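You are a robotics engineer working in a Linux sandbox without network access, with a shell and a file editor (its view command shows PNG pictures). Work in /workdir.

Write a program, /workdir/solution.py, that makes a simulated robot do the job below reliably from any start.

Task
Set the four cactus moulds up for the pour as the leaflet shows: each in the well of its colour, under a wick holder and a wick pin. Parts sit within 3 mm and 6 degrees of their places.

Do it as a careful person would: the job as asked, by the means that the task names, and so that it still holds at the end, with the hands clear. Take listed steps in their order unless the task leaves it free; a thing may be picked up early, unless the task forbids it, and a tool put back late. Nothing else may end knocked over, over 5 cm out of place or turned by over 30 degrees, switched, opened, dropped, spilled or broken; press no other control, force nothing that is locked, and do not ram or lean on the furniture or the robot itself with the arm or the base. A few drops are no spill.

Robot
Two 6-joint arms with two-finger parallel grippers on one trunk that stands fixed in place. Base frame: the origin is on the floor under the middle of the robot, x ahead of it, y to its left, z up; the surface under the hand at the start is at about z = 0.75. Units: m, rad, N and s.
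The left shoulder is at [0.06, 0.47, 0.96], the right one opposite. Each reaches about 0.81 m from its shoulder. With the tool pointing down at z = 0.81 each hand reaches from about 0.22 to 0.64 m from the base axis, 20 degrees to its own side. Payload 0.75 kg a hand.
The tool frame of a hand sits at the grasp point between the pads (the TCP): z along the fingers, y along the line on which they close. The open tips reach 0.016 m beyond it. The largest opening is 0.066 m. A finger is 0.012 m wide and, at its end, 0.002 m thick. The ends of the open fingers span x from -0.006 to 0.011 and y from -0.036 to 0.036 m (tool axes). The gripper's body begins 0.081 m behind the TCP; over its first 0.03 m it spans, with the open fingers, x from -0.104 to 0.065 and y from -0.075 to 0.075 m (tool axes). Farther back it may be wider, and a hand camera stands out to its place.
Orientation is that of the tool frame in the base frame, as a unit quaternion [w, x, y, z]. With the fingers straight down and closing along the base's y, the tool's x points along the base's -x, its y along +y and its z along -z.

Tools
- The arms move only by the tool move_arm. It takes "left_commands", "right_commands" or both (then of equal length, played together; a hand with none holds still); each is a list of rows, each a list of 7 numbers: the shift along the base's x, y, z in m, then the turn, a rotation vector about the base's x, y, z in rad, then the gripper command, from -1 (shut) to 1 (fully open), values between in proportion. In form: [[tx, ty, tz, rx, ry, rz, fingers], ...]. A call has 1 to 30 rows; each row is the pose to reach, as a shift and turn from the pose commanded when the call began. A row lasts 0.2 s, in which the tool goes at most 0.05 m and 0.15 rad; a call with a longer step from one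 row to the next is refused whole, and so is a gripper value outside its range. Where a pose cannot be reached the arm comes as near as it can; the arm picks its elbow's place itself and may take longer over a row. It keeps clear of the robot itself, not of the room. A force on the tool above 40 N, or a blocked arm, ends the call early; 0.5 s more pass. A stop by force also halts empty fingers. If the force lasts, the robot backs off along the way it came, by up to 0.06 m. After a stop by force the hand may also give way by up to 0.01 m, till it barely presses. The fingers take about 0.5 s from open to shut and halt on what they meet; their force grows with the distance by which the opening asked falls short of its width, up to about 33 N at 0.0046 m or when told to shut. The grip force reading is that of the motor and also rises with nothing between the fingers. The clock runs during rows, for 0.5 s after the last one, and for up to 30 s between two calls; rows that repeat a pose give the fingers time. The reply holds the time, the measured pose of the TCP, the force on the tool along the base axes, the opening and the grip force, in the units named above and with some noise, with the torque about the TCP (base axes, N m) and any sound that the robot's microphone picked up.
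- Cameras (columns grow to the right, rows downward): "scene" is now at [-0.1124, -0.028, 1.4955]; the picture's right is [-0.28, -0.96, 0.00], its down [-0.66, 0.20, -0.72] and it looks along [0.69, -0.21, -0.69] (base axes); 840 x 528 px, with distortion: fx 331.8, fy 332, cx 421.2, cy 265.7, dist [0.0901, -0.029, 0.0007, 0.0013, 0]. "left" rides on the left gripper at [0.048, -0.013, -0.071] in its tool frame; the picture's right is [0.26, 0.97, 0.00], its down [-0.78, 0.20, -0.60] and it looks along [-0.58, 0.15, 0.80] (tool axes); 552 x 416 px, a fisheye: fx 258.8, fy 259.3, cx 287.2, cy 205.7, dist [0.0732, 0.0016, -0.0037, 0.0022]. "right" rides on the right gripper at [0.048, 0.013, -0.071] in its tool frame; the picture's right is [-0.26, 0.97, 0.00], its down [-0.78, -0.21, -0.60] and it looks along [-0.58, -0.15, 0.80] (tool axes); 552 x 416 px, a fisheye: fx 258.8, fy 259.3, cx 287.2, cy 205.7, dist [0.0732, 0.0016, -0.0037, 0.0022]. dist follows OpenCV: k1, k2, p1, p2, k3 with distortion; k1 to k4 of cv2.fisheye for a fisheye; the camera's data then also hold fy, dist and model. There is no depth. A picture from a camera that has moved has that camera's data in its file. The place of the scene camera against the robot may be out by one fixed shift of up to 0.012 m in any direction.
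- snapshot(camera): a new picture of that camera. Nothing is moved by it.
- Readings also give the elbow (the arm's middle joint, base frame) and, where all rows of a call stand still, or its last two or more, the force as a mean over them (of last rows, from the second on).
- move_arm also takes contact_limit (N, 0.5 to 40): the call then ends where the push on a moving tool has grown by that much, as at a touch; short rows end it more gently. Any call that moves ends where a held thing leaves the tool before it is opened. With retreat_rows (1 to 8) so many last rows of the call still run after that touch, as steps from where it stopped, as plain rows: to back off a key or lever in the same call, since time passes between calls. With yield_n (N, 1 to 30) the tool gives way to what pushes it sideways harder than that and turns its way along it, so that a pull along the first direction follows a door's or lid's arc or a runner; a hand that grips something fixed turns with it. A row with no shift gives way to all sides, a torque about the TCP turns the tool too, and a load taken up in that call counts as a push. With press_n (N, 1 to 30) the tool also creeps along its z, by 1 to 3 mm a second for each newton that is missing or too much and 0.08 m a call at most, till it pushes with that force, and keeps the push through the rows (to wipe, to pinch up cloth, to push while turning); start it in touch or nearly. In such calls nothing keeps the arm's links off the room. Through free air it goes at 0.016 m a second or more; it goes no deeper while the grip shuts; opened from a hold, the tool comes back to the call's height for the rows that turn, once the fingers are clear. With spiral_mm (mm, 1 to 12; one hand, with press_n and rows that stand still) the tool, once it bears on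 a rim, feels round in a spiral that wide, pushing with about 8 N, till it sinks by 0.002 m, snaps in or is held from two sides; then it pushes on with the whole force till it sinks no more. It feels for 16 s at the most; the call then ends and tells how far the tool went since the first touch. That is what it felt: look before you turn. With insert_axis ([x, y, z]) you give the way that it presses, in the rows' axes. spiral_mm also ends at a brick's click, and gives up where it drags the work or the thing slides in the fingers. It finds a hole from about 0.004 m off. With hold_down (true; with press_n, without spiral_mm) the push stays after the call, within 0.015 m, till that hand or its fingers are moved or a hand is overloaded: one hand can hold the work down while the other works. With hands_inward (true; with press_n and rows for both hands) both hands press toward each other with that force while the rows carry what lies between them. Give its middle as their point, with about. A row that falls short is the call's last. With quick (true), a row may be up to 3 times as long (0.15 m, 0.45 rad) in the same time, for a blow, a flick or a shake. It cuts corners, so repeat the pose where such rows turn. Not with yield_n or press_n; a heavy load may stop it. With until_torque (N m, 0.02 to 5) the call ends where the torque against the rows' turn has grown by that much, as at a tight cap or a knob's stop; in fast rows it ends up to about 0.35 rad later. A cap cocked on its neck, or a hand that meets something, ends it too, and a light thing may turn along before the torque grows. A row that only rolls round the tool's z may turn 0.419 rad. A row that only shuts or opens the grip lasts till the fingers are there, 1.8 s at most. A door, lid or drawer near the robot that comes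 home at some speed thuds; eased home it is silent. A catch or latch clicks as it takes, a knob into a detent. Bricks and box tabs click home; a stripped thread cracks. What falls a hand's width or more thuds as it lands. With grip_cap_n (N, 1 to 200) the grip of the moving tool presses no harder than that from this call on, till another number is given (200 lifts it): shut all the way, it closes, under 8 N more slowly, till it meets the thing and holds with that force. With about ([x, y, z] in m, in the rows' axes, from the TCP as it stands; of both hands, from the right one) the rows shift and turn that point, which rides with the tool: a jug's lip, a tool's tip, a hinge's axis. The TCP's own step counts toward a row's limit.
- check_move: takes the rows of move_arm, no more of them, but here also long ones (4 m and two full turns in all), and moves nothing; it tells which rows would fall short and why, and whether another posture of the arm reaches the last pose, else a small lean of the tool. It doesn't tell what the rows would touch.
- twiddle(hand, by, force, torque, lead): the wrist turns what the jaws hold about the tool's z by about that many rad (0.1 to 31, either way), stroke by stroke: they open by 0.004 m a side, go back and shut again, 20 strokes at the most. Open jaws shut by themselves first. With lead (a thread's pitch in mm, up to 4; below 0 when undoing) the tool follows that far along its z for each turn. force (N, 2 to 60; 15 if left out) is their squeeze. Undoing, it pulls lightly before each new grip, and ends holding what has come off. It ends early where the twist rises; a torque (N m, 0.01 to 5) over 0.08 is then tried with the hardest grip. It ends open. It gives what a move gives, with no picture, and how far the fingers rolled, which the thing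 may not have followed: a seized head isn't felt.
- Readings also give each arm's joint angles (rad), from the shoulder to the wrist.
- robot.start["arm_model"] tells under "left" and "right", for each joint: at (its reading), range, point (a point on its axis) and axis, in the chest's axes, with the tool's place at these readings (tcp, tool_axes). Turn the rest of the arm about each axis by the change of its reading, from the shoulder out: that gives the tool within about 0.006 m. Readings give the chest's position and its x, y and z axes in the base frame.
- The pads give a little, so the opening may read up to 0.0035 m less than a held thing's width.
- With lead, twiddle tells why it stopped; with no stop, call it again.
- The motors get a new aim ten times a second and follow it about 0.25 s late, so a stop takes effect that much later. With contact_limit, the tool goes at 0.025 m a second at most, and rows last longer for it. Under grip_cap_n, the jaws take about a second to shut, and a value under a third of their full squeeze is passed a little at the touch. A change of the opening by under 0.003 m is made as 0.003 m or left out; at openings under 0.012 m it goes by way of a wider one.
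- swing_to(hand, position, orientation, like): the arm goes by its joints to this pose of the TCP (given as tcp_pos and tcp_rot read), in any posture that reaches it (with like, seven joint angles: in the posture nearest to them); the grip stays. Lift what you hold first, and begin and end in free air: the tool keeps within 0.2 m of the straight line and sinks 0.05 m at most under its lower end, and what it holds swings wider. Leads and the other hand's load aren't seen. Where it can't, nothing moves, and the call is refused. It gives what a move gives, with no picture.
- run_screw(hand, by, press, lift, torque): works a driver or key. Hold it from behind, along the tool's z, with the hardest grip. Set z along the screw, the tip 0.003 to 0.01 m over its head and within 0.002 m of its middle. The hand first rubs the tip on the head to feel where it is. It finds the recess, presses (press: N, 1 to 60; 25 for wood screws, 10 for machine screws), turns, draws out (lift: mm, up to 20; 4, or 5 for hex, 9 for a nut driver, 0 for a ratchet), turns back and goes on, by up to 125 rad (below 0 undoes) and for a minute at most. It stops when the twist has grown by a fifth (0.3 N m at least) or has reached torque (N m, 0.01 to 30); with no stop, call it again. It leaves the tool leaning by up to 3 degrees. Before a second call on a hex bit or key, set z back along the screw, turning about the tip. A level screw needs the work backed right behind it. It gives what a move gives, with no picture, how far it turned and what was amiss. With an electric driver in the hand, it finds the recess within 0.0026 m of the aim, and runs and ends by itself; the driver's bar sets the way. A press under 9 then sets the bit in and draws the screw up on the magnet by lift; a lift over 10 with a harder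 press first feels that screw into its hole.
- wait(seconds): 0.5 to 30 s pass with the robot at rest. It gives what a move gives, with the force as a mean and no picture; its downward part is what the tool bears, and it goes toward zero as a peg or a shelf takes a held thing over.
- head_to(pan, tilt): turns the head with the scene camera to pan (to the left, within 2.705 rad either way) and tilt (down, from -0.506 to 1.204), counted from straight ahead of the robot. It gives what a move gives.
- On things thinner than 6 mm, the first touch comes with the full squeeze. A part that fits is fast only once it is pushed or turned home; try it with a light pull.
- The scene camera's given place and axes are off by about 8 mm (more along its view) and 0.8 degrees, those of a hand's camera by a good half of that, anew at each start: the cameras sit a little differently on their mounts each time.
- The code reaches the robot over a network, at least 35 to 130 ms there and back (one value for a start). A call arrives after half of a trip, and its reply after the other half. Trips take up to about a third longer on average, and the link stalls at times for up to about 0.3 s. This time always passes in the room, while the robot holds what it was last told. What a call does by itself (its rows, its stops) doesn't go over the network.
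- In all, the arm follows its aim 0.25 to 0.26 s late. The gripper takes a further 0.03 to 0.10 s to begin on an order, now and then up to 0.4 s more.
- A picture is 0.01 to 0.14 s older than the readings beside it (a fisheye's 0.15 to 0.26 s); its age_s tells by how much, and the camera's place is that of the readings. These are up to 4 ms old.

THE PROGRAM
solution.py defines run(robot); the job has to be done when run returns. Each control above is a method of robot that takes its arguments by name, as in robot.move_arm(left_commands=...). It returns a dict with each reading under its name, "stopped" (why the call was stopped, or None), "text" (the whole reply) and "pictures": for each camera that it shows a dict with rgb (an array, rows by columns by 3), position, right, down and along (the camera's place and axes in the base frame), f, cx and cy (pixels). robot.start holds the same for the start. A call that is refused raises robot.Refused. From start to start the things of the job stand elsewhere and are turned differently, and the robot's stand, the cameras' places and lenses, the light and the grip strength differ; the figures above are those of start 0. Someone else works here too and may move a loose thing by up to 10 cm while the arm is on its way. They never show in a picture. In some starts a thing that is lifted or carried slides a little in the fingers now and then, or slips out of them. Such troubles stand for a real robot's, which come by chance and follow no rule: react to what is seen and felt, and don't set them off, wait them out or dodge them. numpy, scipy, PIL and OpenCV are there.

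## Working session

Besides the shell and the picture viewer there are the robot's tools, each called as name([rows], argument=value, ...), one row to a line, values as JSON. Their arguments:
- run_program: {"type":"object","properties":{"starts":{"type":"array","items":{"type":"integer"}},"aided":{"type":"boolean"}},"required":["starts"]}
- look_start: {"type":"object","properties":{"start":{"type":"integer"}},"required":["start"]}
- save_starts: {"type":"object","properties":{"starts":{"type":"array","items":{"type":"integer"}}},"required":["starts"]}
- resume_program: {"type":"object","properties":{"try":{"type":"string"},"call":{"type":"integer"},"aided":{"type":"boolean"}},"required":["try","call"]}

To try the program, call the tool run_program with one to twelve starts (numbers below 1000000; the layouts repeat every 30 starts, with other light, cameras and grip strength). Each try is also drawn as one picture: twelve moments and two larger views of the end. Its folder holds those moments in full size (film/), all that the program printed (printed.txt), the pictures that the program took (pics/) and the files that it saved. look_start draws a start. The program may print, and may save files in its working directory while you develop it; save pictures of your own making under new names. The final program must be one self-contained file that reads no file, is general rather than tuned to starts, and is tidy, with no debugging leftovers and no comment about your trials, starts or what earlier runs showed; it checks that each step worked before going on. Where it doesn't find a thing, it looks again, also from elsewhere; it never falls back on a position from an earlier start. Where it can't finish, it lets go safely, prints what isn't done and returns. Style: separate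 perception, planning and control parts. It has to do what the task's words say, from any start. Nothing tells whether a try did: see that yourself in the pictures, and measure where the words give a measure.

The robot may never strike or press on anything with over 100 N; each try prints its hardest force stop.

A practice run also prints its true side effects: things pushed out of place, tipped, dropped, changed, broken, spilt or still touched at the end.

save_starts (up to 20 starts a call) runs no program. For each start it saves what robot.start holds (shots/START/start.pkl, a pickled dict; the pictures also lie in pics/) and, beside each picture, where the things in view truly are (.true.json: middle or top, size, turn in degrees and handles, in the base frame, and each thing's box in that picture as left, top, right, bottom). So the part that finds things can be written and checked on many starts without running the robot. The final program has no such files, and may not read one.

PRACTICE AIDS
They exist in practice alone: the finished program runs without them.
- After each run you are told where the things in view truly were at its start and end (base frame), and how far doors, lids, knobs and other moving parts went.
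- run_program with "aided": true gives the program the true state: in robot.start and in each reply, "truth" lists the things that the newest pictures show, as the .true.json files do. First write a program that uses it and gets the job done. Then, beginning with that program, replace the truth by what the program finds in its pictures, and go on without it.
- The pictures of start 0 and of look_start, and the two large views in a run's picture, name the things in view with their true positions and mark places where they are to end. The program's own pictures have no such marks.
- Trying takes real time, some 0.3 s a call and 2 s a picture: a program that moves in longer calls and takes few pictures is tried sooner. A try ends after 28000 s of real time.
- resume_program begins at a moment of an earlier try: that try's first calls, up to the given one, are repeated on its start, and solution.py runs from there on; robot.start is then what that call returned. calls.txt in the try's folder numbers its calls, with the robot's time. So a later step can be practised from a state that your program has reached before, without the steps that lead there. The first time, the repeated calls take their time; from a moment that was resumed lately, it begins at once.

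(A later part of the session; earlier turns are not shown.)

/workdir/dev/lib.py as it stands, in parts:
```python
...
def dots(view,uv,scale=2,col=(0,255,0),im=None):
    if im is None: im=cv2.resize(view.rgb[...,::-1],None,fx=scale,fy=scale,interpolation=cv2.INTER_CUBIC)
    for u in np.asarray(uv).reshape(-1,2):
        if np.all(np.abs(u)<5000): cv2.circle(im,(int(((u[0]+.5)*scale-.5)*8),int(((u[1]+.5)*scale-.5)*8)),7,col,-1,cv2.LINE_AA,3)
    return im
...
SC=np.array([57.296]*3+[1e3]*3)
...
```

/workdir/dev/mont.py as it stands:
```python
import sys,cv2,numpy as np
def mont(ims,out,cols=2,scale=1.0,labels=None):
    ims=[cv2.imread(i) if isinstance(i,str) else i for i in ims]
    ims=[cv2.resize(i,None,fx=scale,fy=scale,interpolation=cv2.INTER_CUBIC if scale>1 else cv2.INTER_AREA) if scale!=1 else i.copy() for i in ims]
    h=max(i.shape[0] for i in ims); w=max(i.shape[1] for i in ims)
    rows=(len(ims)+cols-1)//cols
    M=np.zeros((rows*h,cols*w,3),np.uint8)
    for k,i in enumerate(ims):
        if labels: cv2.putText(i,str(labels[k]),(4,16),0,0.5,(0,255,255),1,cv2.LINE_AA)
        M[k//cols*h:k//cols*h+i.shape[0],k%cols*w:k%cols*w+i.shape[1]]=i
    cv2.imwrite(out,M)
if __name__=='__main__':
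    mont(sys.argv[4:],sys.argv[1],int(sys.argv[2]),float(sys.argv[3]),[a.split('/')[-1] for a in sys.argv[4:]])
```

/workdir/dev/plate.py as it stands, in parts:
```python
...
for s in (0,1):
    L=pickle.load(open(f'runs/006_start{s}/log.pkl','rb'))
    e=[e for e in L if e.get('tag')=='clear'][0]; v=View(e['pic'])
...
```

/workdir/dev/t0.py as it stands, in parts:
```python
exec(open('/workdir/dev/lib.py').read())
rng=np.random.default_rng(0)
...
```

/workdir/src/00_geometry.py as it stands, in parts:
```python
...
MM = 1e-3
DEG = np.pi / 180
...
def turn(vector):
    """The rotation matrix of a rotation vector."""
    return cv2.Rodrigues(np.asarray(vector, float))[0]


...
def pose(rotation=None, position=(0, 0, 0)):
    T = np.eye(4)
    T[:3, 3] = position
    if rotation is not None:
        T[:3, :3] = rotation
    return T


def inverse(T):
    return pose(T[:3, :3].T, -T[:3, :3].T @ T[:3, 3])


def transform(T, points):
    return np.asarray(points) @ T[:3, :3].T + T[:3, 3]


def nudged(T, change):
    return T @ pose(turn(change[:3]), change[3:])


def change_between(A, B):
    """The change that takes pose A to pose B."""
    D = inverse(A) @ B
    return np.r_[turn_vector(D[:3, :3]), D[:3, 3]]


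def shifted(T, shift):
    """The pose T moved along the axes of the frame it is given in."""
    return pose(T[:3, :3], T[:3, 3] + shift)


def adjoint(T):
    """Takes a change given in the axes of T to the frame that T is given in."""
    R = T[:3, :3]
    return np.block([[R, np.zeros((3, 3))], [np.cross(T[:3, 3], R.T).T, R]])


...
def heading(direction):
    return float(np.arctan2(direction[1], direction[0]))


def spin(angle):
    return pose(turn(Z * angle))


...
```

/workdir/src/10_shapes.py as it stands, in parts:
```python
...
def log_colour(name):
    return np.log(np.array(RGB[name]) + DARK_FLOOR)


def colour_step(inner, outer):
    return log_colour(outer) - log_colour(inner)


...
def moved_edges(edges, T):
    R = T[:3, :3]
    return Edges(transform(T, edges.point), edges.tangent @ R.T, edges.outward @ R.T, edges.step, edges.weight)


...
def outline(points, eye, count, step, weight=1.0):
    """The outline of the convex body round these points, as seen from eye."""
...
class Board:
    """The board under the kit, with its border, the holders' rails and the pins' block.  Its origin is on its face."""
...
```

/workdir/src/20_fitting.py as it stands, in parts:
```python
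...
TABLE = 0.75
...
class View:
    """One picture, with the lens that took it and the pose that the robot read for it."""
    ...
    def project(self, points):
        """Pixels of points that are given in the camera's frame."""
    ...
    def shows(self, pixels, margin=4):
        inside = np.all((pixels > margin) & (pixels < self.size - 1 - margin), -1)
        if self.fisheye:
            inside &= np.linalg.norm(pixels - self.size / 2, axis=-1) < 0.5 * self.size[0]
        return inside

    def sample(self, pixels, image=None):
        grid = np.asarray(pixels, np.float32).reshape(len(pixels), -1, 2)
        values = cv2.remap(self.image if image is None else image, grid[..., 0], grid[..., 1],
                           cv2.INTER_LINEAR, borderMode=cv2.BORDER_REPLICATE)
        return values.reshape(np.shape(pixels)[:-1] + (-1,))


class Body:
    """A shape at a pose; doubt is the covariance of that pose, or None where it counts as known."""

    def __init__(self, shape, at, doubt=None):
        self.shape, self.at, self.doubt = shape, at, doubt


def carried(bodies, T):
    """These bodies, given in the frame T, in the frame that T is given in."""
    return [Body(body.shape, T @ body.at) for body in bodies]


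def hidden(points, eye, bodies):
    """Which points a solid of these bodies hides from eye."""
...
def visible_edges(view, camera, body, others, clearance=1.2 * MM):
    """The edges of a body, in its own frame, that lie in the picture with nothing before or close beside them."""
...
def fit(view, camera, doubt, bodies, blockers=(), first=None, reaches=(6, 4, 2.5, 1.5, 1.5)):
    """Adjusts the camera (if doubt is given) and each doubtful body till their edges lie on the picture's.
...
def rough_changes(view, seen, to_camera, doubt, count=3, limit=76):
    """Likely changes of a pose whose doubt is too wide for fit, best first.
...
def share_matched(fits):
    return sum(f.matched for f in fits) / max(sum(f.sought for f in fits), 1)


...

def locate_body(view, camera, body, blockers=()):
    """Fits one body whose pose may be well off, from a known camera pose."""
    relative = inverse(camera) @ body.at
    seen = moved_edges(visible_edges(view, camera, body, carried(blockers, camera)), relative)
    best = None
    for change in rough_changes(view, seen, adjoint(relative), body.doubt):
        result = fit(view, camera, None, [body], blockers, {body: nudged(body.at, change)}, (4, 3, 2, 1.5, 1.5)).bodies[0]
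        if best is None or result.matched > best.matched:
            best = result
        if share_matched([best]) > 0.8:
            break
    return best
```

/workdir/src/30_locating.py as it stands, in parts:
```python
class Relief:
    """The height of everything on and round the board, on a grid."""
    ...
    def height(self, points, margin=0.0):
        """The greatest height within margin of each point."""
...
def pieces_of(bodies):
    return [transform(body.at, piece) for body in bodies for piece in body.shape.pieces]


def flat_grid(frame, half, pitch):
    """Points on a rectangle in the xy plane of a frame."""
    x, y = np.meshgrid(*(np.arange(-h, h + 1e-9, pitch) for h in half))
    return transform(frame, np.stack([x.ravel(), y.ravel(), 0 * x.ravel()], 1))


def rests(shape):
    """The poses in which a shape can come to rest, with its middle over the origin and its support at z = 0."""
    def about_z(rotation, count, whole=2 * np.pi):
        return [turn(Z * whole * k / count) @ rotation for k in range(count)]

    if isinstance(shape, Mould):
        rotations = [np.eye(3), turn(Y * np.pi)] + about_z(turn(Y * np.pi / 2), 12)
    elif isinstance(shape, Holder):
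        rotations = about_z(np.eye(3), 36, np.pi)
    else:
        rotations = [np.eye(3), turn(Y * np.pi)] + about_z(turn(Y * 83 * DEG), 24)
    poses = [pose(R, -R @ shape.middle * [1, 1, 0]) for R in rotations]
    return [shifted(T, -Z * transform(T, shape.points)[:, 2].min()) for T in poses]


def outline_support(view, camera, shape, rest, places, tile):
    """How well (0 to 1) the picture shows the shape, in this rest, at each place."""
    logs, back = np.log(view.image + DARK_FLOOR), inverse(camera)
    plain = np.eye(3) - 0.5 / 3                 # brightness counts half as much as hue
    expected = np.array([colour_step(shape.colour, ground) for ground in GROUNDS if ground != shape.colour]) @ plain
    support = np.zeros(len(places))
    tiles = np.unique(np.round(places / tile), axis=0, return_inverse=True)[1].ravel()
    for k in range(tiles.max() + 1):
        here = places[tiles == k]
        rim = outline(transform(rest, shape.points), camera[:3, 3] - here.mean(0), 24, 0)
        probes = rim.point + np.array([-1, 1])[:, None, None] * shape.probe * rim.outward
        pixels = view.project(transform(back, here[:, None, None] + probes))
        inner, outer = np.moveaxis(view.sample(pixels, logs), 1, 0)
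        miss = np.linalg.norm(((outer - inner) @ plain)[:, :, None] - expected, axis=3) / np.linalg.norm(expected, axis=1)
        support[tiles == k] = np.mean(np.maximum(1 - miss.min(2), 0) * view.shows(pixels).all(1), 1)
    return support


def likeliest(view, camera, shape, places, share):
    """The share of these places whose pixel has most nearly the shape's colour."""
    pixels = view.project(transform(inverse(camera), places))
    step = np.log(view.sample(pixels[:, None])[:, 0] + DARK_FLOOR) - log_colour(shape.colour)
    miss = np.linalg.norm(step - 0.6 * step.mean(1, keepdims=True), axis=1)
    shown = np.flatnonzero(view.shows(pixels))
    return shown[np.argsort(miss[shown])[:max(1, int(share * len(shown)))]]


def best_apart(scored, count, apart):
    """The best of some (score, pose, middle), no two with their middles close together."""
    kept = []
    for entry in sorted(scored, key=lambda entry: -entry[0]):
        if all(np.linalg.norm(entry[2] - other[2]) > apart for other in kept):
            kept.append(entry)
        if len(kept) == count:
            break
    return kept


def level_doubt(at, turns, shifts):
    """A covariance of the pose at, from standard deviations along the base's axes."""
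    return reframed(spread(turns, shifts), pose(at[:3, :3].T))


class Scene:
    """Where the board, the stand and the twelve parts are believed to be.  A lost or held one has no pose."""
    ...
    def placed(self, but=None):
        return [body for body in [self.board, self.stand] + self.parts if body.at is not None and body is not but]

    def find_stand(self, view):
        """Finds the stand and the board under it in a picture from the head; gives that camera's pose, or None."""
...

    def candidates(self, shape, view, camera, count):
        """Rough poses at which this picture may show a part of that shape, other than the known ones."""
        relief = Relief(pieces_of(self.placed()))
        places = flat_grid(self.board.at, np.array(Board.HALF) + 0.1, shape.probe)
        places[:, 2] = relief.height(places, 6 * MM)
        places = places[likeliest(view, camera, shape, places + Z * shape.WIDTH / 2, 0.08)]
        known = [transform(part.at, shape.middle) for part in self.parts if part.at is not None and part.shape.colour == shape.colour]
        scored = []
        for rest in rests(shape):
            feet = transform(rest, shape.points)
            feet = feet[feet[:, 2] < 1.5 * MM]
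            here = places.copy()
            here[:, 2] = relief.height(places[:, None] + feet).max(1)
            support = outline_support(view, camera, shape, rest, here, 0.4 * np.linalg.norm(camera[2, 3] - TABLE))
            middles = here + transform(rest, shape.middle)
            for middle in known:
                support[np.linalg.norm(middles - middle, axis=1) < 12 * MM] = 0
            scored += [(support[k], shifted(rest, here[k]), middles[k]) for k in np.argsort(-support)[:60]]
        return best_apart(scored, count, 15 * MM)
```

```bash
cd /workdir; python3 - <<'E'
s=open('src/30_locating.py').read()
a=s.index('def rests(shape)'); b=s.index('def outline_support')
s=s[:a]+'''def rests(shape):
    """The ways in which a shape can come to rest, upright first, each as a list of poses turned about z.

    Each pose has the shape's middle over the origin and its support at z = 0.
    """
    def poses(rotation, count=1, whole=2 * np.pi):
        T = pose(rotation, -rotation @ shape.middle * [1, 1, 0])
        T = shifted(T, -Z * transform(T, shape.points)[:, 2].min())
        return [spin(whole * k / count) @ T for k in range(count)]

    if isinstance(shape, Holder):
        return [poses(np.eye(3), 36, np.pi)]
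    lying = poses(turn(Y * np.pi / 2), 12) if isinstance(shape, Mould) else poses(turn(Y * 83 * DEG), 24)
    return [poses(np.eye(3)), lying, poses(turn(Y * np.pi))]


'''+s[b:]
a=s.index('    def candidates(')
s=s[:a]+'''    def find(self, part, view, camera, blockers=(), fallen=True):
        """Searches one picture for a part that has no pose, and gives it one if it is there."""
        shape, eye, known = part.shape, camera[:3, 3], self.placed()
        relief = Relief(pieces_of(known))
        places = flat_grid(self.board.at @ pose(None, -X * 0.04), np.array(Board.HALF) + [0.07, 0.14], shape.probe)
        places[:, 2] = relief.height(places, 6 * MM)
        middles = places + Z * shape.WIDTH / 2
        twins = [body for body in known if type(body.shape) is type(shape)]
        free = ~hidden(middles, eye, known + carried(blockers, camera)) & ~hidden(2 * middles - eye, eye, twins)
        places = places[free][likeliest(view, camera, shape, middles[free], 0.08)]
        others = carried(known, inverse(camera)) + list(blockers)
        best, best_merit = None, 0
        for way in rests(shape)[:None if fallen else 1]:
            for rough in rough_places(view, camera, shape, way, places, relief):
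                result = locate_body(view, camera, Body(shape, rough, level_doubt(rough, [3, 3, 8], [4, 4, 1])), others)
                merit = result.matched - 0.5 * (result.sought - result.matched)
                if result.matched >= max(0.55 * result.sought, 16) and merit > best_merit:
                    best, best_merit = result, merit
        if best is not None:
            part.at, part.doubt = best.at, best.doubt + level_doubt(best.at, [0.1, 0.1, 1], [2, 2, 0.1])
        return best is not None
'''
s=s.replace('''def level_doubt(''','''def rough_places(view, camera, shape, way, places, relief):
    """The few poses, of one way of resting, at which the picture looks most like the shape."""
    scored = []
    for rest in way:
        feet = transform(rest, shape.points)
        here = places.copy()
        here[:, 2] = relief.height(places[:, None] + feet[feet[:, 2] < 1.5 * MM]).max(1)
        here = here[here[:, 2] + rest[2, 3] > TABLE - 1 * MM]
        if len(here):
            support = outline_support(view, camera, shape, rest, here, 0.4 * abs(camera[2, 3] - TABLE))
            scored += [(support[k], shifted(rest, here[k]), here[k]) for k in np.argsort(-support)[:40] if support[k] > 0.25]
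    return [rough for _, rough, _ in best_apart(scored, 4, 15 * MM)]


def level_doubt(''')
s=s.replace('''    pixels = view.project(transform(inverse(camera), places))
    step = np.log(view.sample(pixels[:, None])[:, 0] + DARK_FLOOR)''','''    pixels = view.project(transform(inverse(camera), places))
    step = np.log(view.sample(pixels) + DARK_FLOOR)''')
open('src/30_locating.py','w').write(s)
s=open('src/20_fitting.py').read()
a=s.index('    def sample(self'); b=s.index('class Body')
s=s[:a]+'''    def sample(self, pixels, image=None):
        """The picture's values at these pixels."""
        flat = np.asarray(pixels, np.float32).reshape(-1, 2)
        grid = np.resize(flat, (len(flat) // 1024 + 1, 1024, 2))
        values = cv2.remap(self.image if image is None else image, grid, None, cv2.INTER_LINEAR, borderMode=cv2.BORDER_REPLICATE)
        return values.reshape(-1, 3)[:len(flat)].reshape(np.shape(pixels)[:-1] + (3,))


'''+s[b:]
open('src/20_fitting.py','w').write(s)
E
cat > dev/t1.py <<'E'
exec(open('/workdir/dev/lib.py').read())
ims=[]
for s in (0,3,1):
    L=pickle.load(open(f'runs/006_start{s}/log.pkl','rb')); S=L[0]['S']
    e=[e for e in L if 'pic' in e and e['cam']=='scene' and e['tag']=='clear'][0]
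    v=View(e['pic']); sc=Scene(); t=time.time(); cam=sc.find_stand(v)
    print(s,'t',time.time()-t,change_between(pose(None,[S[0],S[1],.759]),sc.stand.at)*SC,change_between(sc.board.at,sc.stand.at)*SC)
    for part in sc.parts:
        t=time.time(); ok=sc.find(part,v,cam,fallen=False); t=time.time()-t
        if ok:
            rel=inverse(sc.stand.at)@part.at
            print('  ',part.shape.colour,(transform(rel,part.shape.middle)*1e3).round(),rel[:3,2],'%d'%(heading(rel[:3,0])/DEG),'t %.1f'%t)
        else: print('  ',part.shape.colour,'none')
E
python3 dev/t1.py
```

```text
0 t 0.6868467330932617 [-0.    0.   -0.62 -0.58 -3.07 -0.  ] [-0.    0.   -0.31 59.02 -1.48 -0.  ]
   purple [-99. 218.  20.] [ 0. -0.  1.] 0 t 0.1
   yellow [ -0. 218.  21.] [0.06 0.01 1.  ] -1 t 0.2
   blue [-99. 307.  20.] [ 0.01 -0.    1.  ] 0 t 0.1
   pink [ -1. 307.  21.] [0.07 0.   1.  ] 0 t 0.2
   holder [   2. -248.   15.] [0.01 0.   1.  ] 0 t 1.5
   holder [   2. -327.   15.] [0.03 0.   1.  ] 0 t 1.5
   holder [   2. -288.   15.] [0.02 0.01 1.  ] 0 t 1.5
   holder none
   black [-128. -318.   55.] [-0.02  0.    1.  ] 1 t 0.2
   black [-129. -219.   55.] [-0.02  0.    1.  ] 0 t 0.2
   black [-128. -169.   55.] [-0.02  0.01  1.  ] 0 t 0.2
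   black [-128. -269.   55.] [-0.02  0.02  1.  ] 1 t 0.1
3 t 0.9046759605407715 [ -0.     0.    -0.74   1.15 -17.55  -0.  ] [-0.    0.   -0.22 58.65 -1.49 -0.  ]
   purple [-100.  217.   21.] [ 0.05 -0.01  1.  ] 0 t 0.2
   yellow [ -1. 217.  21.] [ 0.08 -0.02  1.  ] 1 t 0.2
   blue [-99. 306.  20.] [ 0.01 -0.01  1.  ] 0 t 0.1
   pink [ -1. 305.  21.] [ 0.08 -0.01  1.  ] 1 t 0.2
   holder [   2. -248.   15.] [0.01 0.01 1.  ] 0 t 1.3
   holder [   4. -328.   14.] [-0.    0.01  1.  ] 0 t 1.2
   holder none
   holder none
   black [-128. -318.   55.] [-0.02  0.01  1.  ] 0 t 0.2
   black [-129. -168.   55.] [-0.02  0.02  1.  ] 0 t 0.1
   black [-129. -218.   55.] [-0.02  0.01  1.  ] 1 t 0.1
   black [-129. -268.   55.] [-0.02  0.02  1.  ] 1 t 0.1
1 t 1.3374083042144775 [ -0.     0.     0.99 -12.21  -0.37  -0.  ] [ 0.    0.   -0.04 58.42 -0.5  -0.  ]
   purple [-98. 217.  20.] [0.02 0.   1.  ] -3 t 0.2
   yellow [  1. 217.  21.] [0.06 0.02 1.  ] 0 t 0.2
   blue [-98. 306.  20.] [0.01 0.   1.  ] -1 t 0.1
   pink [  3. 306.  20.] [ 0.01 -0.01  1.  ] -1 t 0.2
   holder [   2. -329.   15.] [0.02 0.01 1.  ] 0 t 1.2
   holder [   2. -289.   15.] [ 0.01 -0.    1.  ] 0 t 1.2
   holder [   2. -249.   15.] [0.03 0.   1.  ] 0 t 1.2
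   holder none
   black [-129. -269.   55.] [-0.02  0.02  1.  ] -1 t 0.2
   black [-129. -169.   55.] [-0.02 -0.01  1.  ] 0 t 0.1
   black [-130. -219.   55.] [-0.02  0.01  1.  ] -1 t 0.1
   black [-129. -318.   55.] [-0.02  0.01  1.  ] 0 t 0.1
```

```bash
cd /workdir; cat > dev/t2.py <<'E'
exec(open('/workdir/dev/lib.py').read())
ims=[]
_rp=rough_places
def rough_places(view,camera,shape,way,places,relief):
    r=_rp(view,camera,shape,way,places,relief); 
    im=dots(view,view.project(transform(inverse(camera),places+Z*.005)),3,(255,0,0))
    for T in r:
        dots(view,view.project(transform(inverse(camera)@T,shape.points[::5])),3,(0,255,0),im)
        print((inverse(sc.stand.at)@T)[:3,3]*1e3,heading(T[:3,0])/DEG,outline_support(view,camera,shape,pose(T[:3,:3]),T[None,:3,3],1))
    T=sc.stand.at@pose(None,[0.002,-0.209,0.012]); print('true',outline_support(view,camera,shape,pose(T[:3,:3]),T[None,:3,3],1))
    c=view.project(transform(inverse(camera),sc.stand.at[:3,3]))*3
    last[:]=[im[int(c[1])-250:int(c[1])+250,int(c[0])-200:int(c[0])+600]]
    return r
last=[]
for s in (0,3):
    L=pickle.load(open(f'runs/006_start{s}/log.pkl','rb')); S=L[0]['S']
    e=[e for e in L if 'pic' in e and e['cam']=='scene' and e['tag']=='clear'][0]
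    v=View(e['pic']); sc=Scene(); t=time.time(); cam=sc.find_stand(v)
    for part in sc.holders:
        ok=sc.find(part,v,cam,fallen=False); print(ok)
        if not ok: break
    ims+=last
mont(ims,'v/a.png',2)
E
python3 dev/t2.py | tail -32
```

```text
true [0.39]
True
[  37.84 -158.32   60.  ] 90.0 [0.52]
[  37.73 -138.32   60.  ] 90.0 [0.49]
[  -1.9  -206.54   12.  ] 0.0 [0.48]
[  -1.47 -286.53   12.  ] 0.0 [0.48]
true [0.39]
True
[  37.84 -158.32   60.  ] 90.0 [0.52]
[  37.73 -138.32   60.  ] 90.0 [0.49]
[  -1.9  -206.54   12.  ] 0.0 [0.48]
[  -6.18 -154.56   21.9 ] 0.0 [0.47]
true [0.39]
False
[  -1.69 -246.52   12.  ] 0.0 [0.55]
[  37.95 -154.36   60.  ] 90.0 [0.54]
[  -1.38 -326.52   12.  ] 0.0 [0.53]
[  37.89 -138.36   60.  ] 90.0 [0.51]
true [0.37]
True
[  37.95 -154.36   60.  ] 90.0 [0.54]
[  -1.38 -326.52   12.  ] 0.0 [0.53]
[  37.89 -138.36   60.  ] 90.0 [0.51]
[  14.62 -326.45   12.  ] 0.0 [0.47]
true [0.37]
True
[  37.95 -154.36   60.  ] 90.0 [0.54]
[  37.89 -138.36   60.  ] 90.0 [0.51]
[  -1.54 -286.52   12.  ] 0.0 [0.46]
[  -6.05 -154.53   21.9 ] 0.0 [0.44]
true [0.37]
False
```

View /workdir/v/a.png

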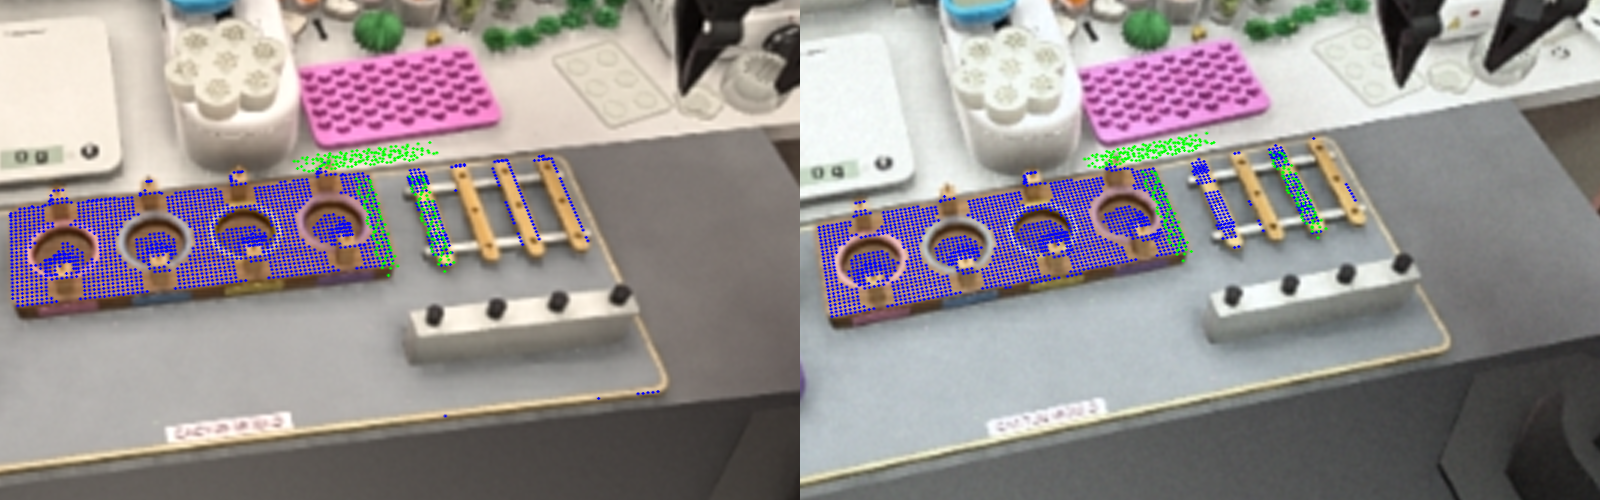

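```bash
cd /workdir; python3 - <<'E'
s=open('src/30_locating.py').read()
a=s.index('def outline_support'); b=s.index('def best_apart')
s=s[:a]+'''def colour_miss(logs, shape):
    """How far these log colours are from the shape's own; brightness counts less than hue."""
    step = logs - log_colour(shape.colour)
    return np.linalg.norm(step - 0.6 * step.mean(-1, keepdims=True), axis=-1)


def outline_support(view, camera, shape, rest, places, tile):
    """How well (0 to 1) the picture shows the shape, in this rest, at each place."""
    back, plain = inverse(camera), np.eye(3) - 0.5 / 3
    expected = np.array([colour_step(shape.colour, ground) for ground in GROUNDS if ground != shape.colour]) @ plain
    support = np.zeros(len(places))
    tiles = np.unique(np.round(places / tile), axis=0, return_inverse=True)[1].ravel()
    for k in range(tiles.max() + 1):
        here = places[tiles == k]
        rim = outline(transform(rest, shape.points), camera[:3, 3] - here.mean(0), 24, 0)
        probes = rim.point + np.array([-1, 1])[:, None, None] * shape.probe * rim.outward
        pixels = view.project(transform(back, here[:, None, None] + probes))
        inner, outer = np.moveaxis(np.log(view.sample(pixels) + DARK_FLOOR), 1, 0)
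        miss = np.linalg.norm(((outer - inner) @ plain)[:, :, None] - expected, axis=3) / np.linalg.norm(expected, axis=1)
        alike = np.clip(2 - colour_miss(inner, shape) / 0.35, 0, 1)
        support[tiles == k] = np.mean(np.maximum(1 - miss.min(2), 0) * alike * view.shows(pixels).all(1), 1)
    return support


def likeliest(view, camera, shape, places, share):
    """The indices of that share of these places whose pixels have most nearly the shape's colour."""
    pixels = view.project(transform(inverse(camera), places))
    miss = colour_miss(np.log(view.sample(pixels) + DARK_FLOOR), shape)
    shown = np.flatnonzero(view.shows(pixels))
    return shown[np.argsort(miss[shown])[:max(1, int(share * len(shown)))]]


'''+s[b:]
s=s.replace("middles[free], 0.08)","middles[free], 0.12)").replace("best_apart(scored, 4, 15 * MM)","best_apart(scored, 6, 15 * MM)")
open('src/30_locating.py','w').write(s)
s=open('src/20_fitting.py').read()
a=s.index('def locate_body')
s=s[:a]+'''def locate_body(view, camera, body, blockers=()):
    """Fits one body whose pose may be well off, from a known camera pose."""
    def fitted(change):
        return fit(view, camera, None, [body], blockers, {body: nudged(body.at, change)}, (4, 3, 2, 1.5, 1.5)).bodies[0]

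    best = fitted(np.zeros(6))
    if share_matched([best]) > 0.75:
        return best
    relative = inverse(camera) @ body.at
    seen = moved_edges(visible_edges(view, camera, body, carried(blockers, camera)), relative)
    return max([best] + [fitted(change) for change in rough_changes(view, seen, adjoint(relative), body.doubt)],
               key=lambda result: result.matched)
'''
open('src/20_fitting.py','w').write(s)
E
python3 dev/t1.py
```

```text
0 t 0.9737892150878906 [-0.    0.   -0.63 -0.58 -3.08 -0.  ] [-0.    0.   -0.32 59.02 -1.46 -0.  ]
   purple [-100.  218.   21.] [0.04 0.   1.  ] 1 t 0.1
   yellow [  1. 219.  20.] [ 0.01 -0.01  1.  ] 0 t 0.0
   blue [-100.  307.   21.] [0.04 0.01 1.  ] 0 t 0.1
   pink [  1. 308.  20.] [ 0.03 -0.01  1.  ] 0 t 0.2
   holder [   2. -288.   15.] [0.02 0.01 1.  ] 0 t 1.8
   holder [   3. -328.   14.] [0.02 0.01 1.  ] 0 t 1.9
   holder [   2. -248.   15.] [0.01 0.   1.  ] 0 t 1.9
   holder [  -2. -285.   20.] [0.02 0.01 1.  ] 0 t 1.9
   black [-128. -319.   55.] [-0.02  0.    1.  ] 1 t 0.2
   black [-129. -219.   55.] [-0.02  0.    1.  ] 0 t 0.1
   black [-128. -169.   55.] [-0.02  0.01  1.  ] 0 t 0.1
   black [-128. -269.   55.] [-0.02  0.02  1.  ] 1 t 0.1
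3 t 0.5619814395904541 [ -0.     0.    -0.65   0.05 -16.98  -0.  ] [-0.    0.   -0.23 58.64 -1.45 -0.  ]
   purple [-99. 217.  20.] [ 0.01 -0.01  1.  ] 0 t 0.0
   yellow [  2. 218.  20.] [ 0.01 -0.02  1.  ] -3 t 0.0
   blue [-99. 306.  20.] [ 0.01 -0.    1.  ] 0 t 0.1
   pink [ -1. 305.  21.] [ 0.08 -0.    1.  ] 1 t 0.2
   holder [   3. -328.   15.] [0.01 0.01 1.  ] 0 t 1.9
   holder [   4. -249.   14.] [0. 0. 1.] 0 t 2.0
   holder [   3. -288.   14.] [-0.  0.  1.] 0 t 2.0
   holder [   4. -208.   14.] [0. 0. 1.] 0 t 2.1
   black [-128. -318.   55.] [-0.02  0.01  1.  ] 0 t 0.1
   black [-129. -169.   55.] [-0.02  0.02  1.  ] 0 t 0.1
   black [-128. -268.   55.] [-0.02  0.02  1.  ] 1 t 0.1
   black [-129. -218.   55.] [-0.02  0.01  1.  ] 1 t 0.1
1 t 1.9978671073913574 [ -0.     0.     0.99 -12.21  -0.37  -0.  ] [ 0.    0.   -0.04 58.42 -0.5  -0.  ]
   purple [-98. 217.  21.] [0.04 0.01 1.  ] -1 t 0.1
   yellow [  3. 218.  20.] [0.01 0.01 1.  ] 0 t 0.1
   blue [-98. 306.  20.] [ 0.02 -0.    1.  ] -1 t 0.1
   pink [  3. 306.  20.] [ 0.01 -0.01  1.  ] -1 t 0.1
   holder [   2. -329.   15.] [0.01 0.   1.  ] 0 t 1.8
   holder [   2. -289.   15.] [ 0.01 -0.    1.  ] 0 t 1.9
   holder [   2. -209.   15.] [ 0. -0.  1.] 0 t 1.9
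   holder [   2. -249.   15.] [0.02 0.   1.  ] 0 t 2.0
   black [-129. -269.   55.] [-0.02  0.02  1.  ] -1 t 0.1
   black [-129. -318.   55.] [-0.02  0.01  1.  ] 0 t 0.1
   black [-130. -219.   55.] [-0.02  0.01  1.  ] -1 t 0.1
   black [-129. -169.   55.] [-0.02  0.01  1.  ] 0 t 0.1
```

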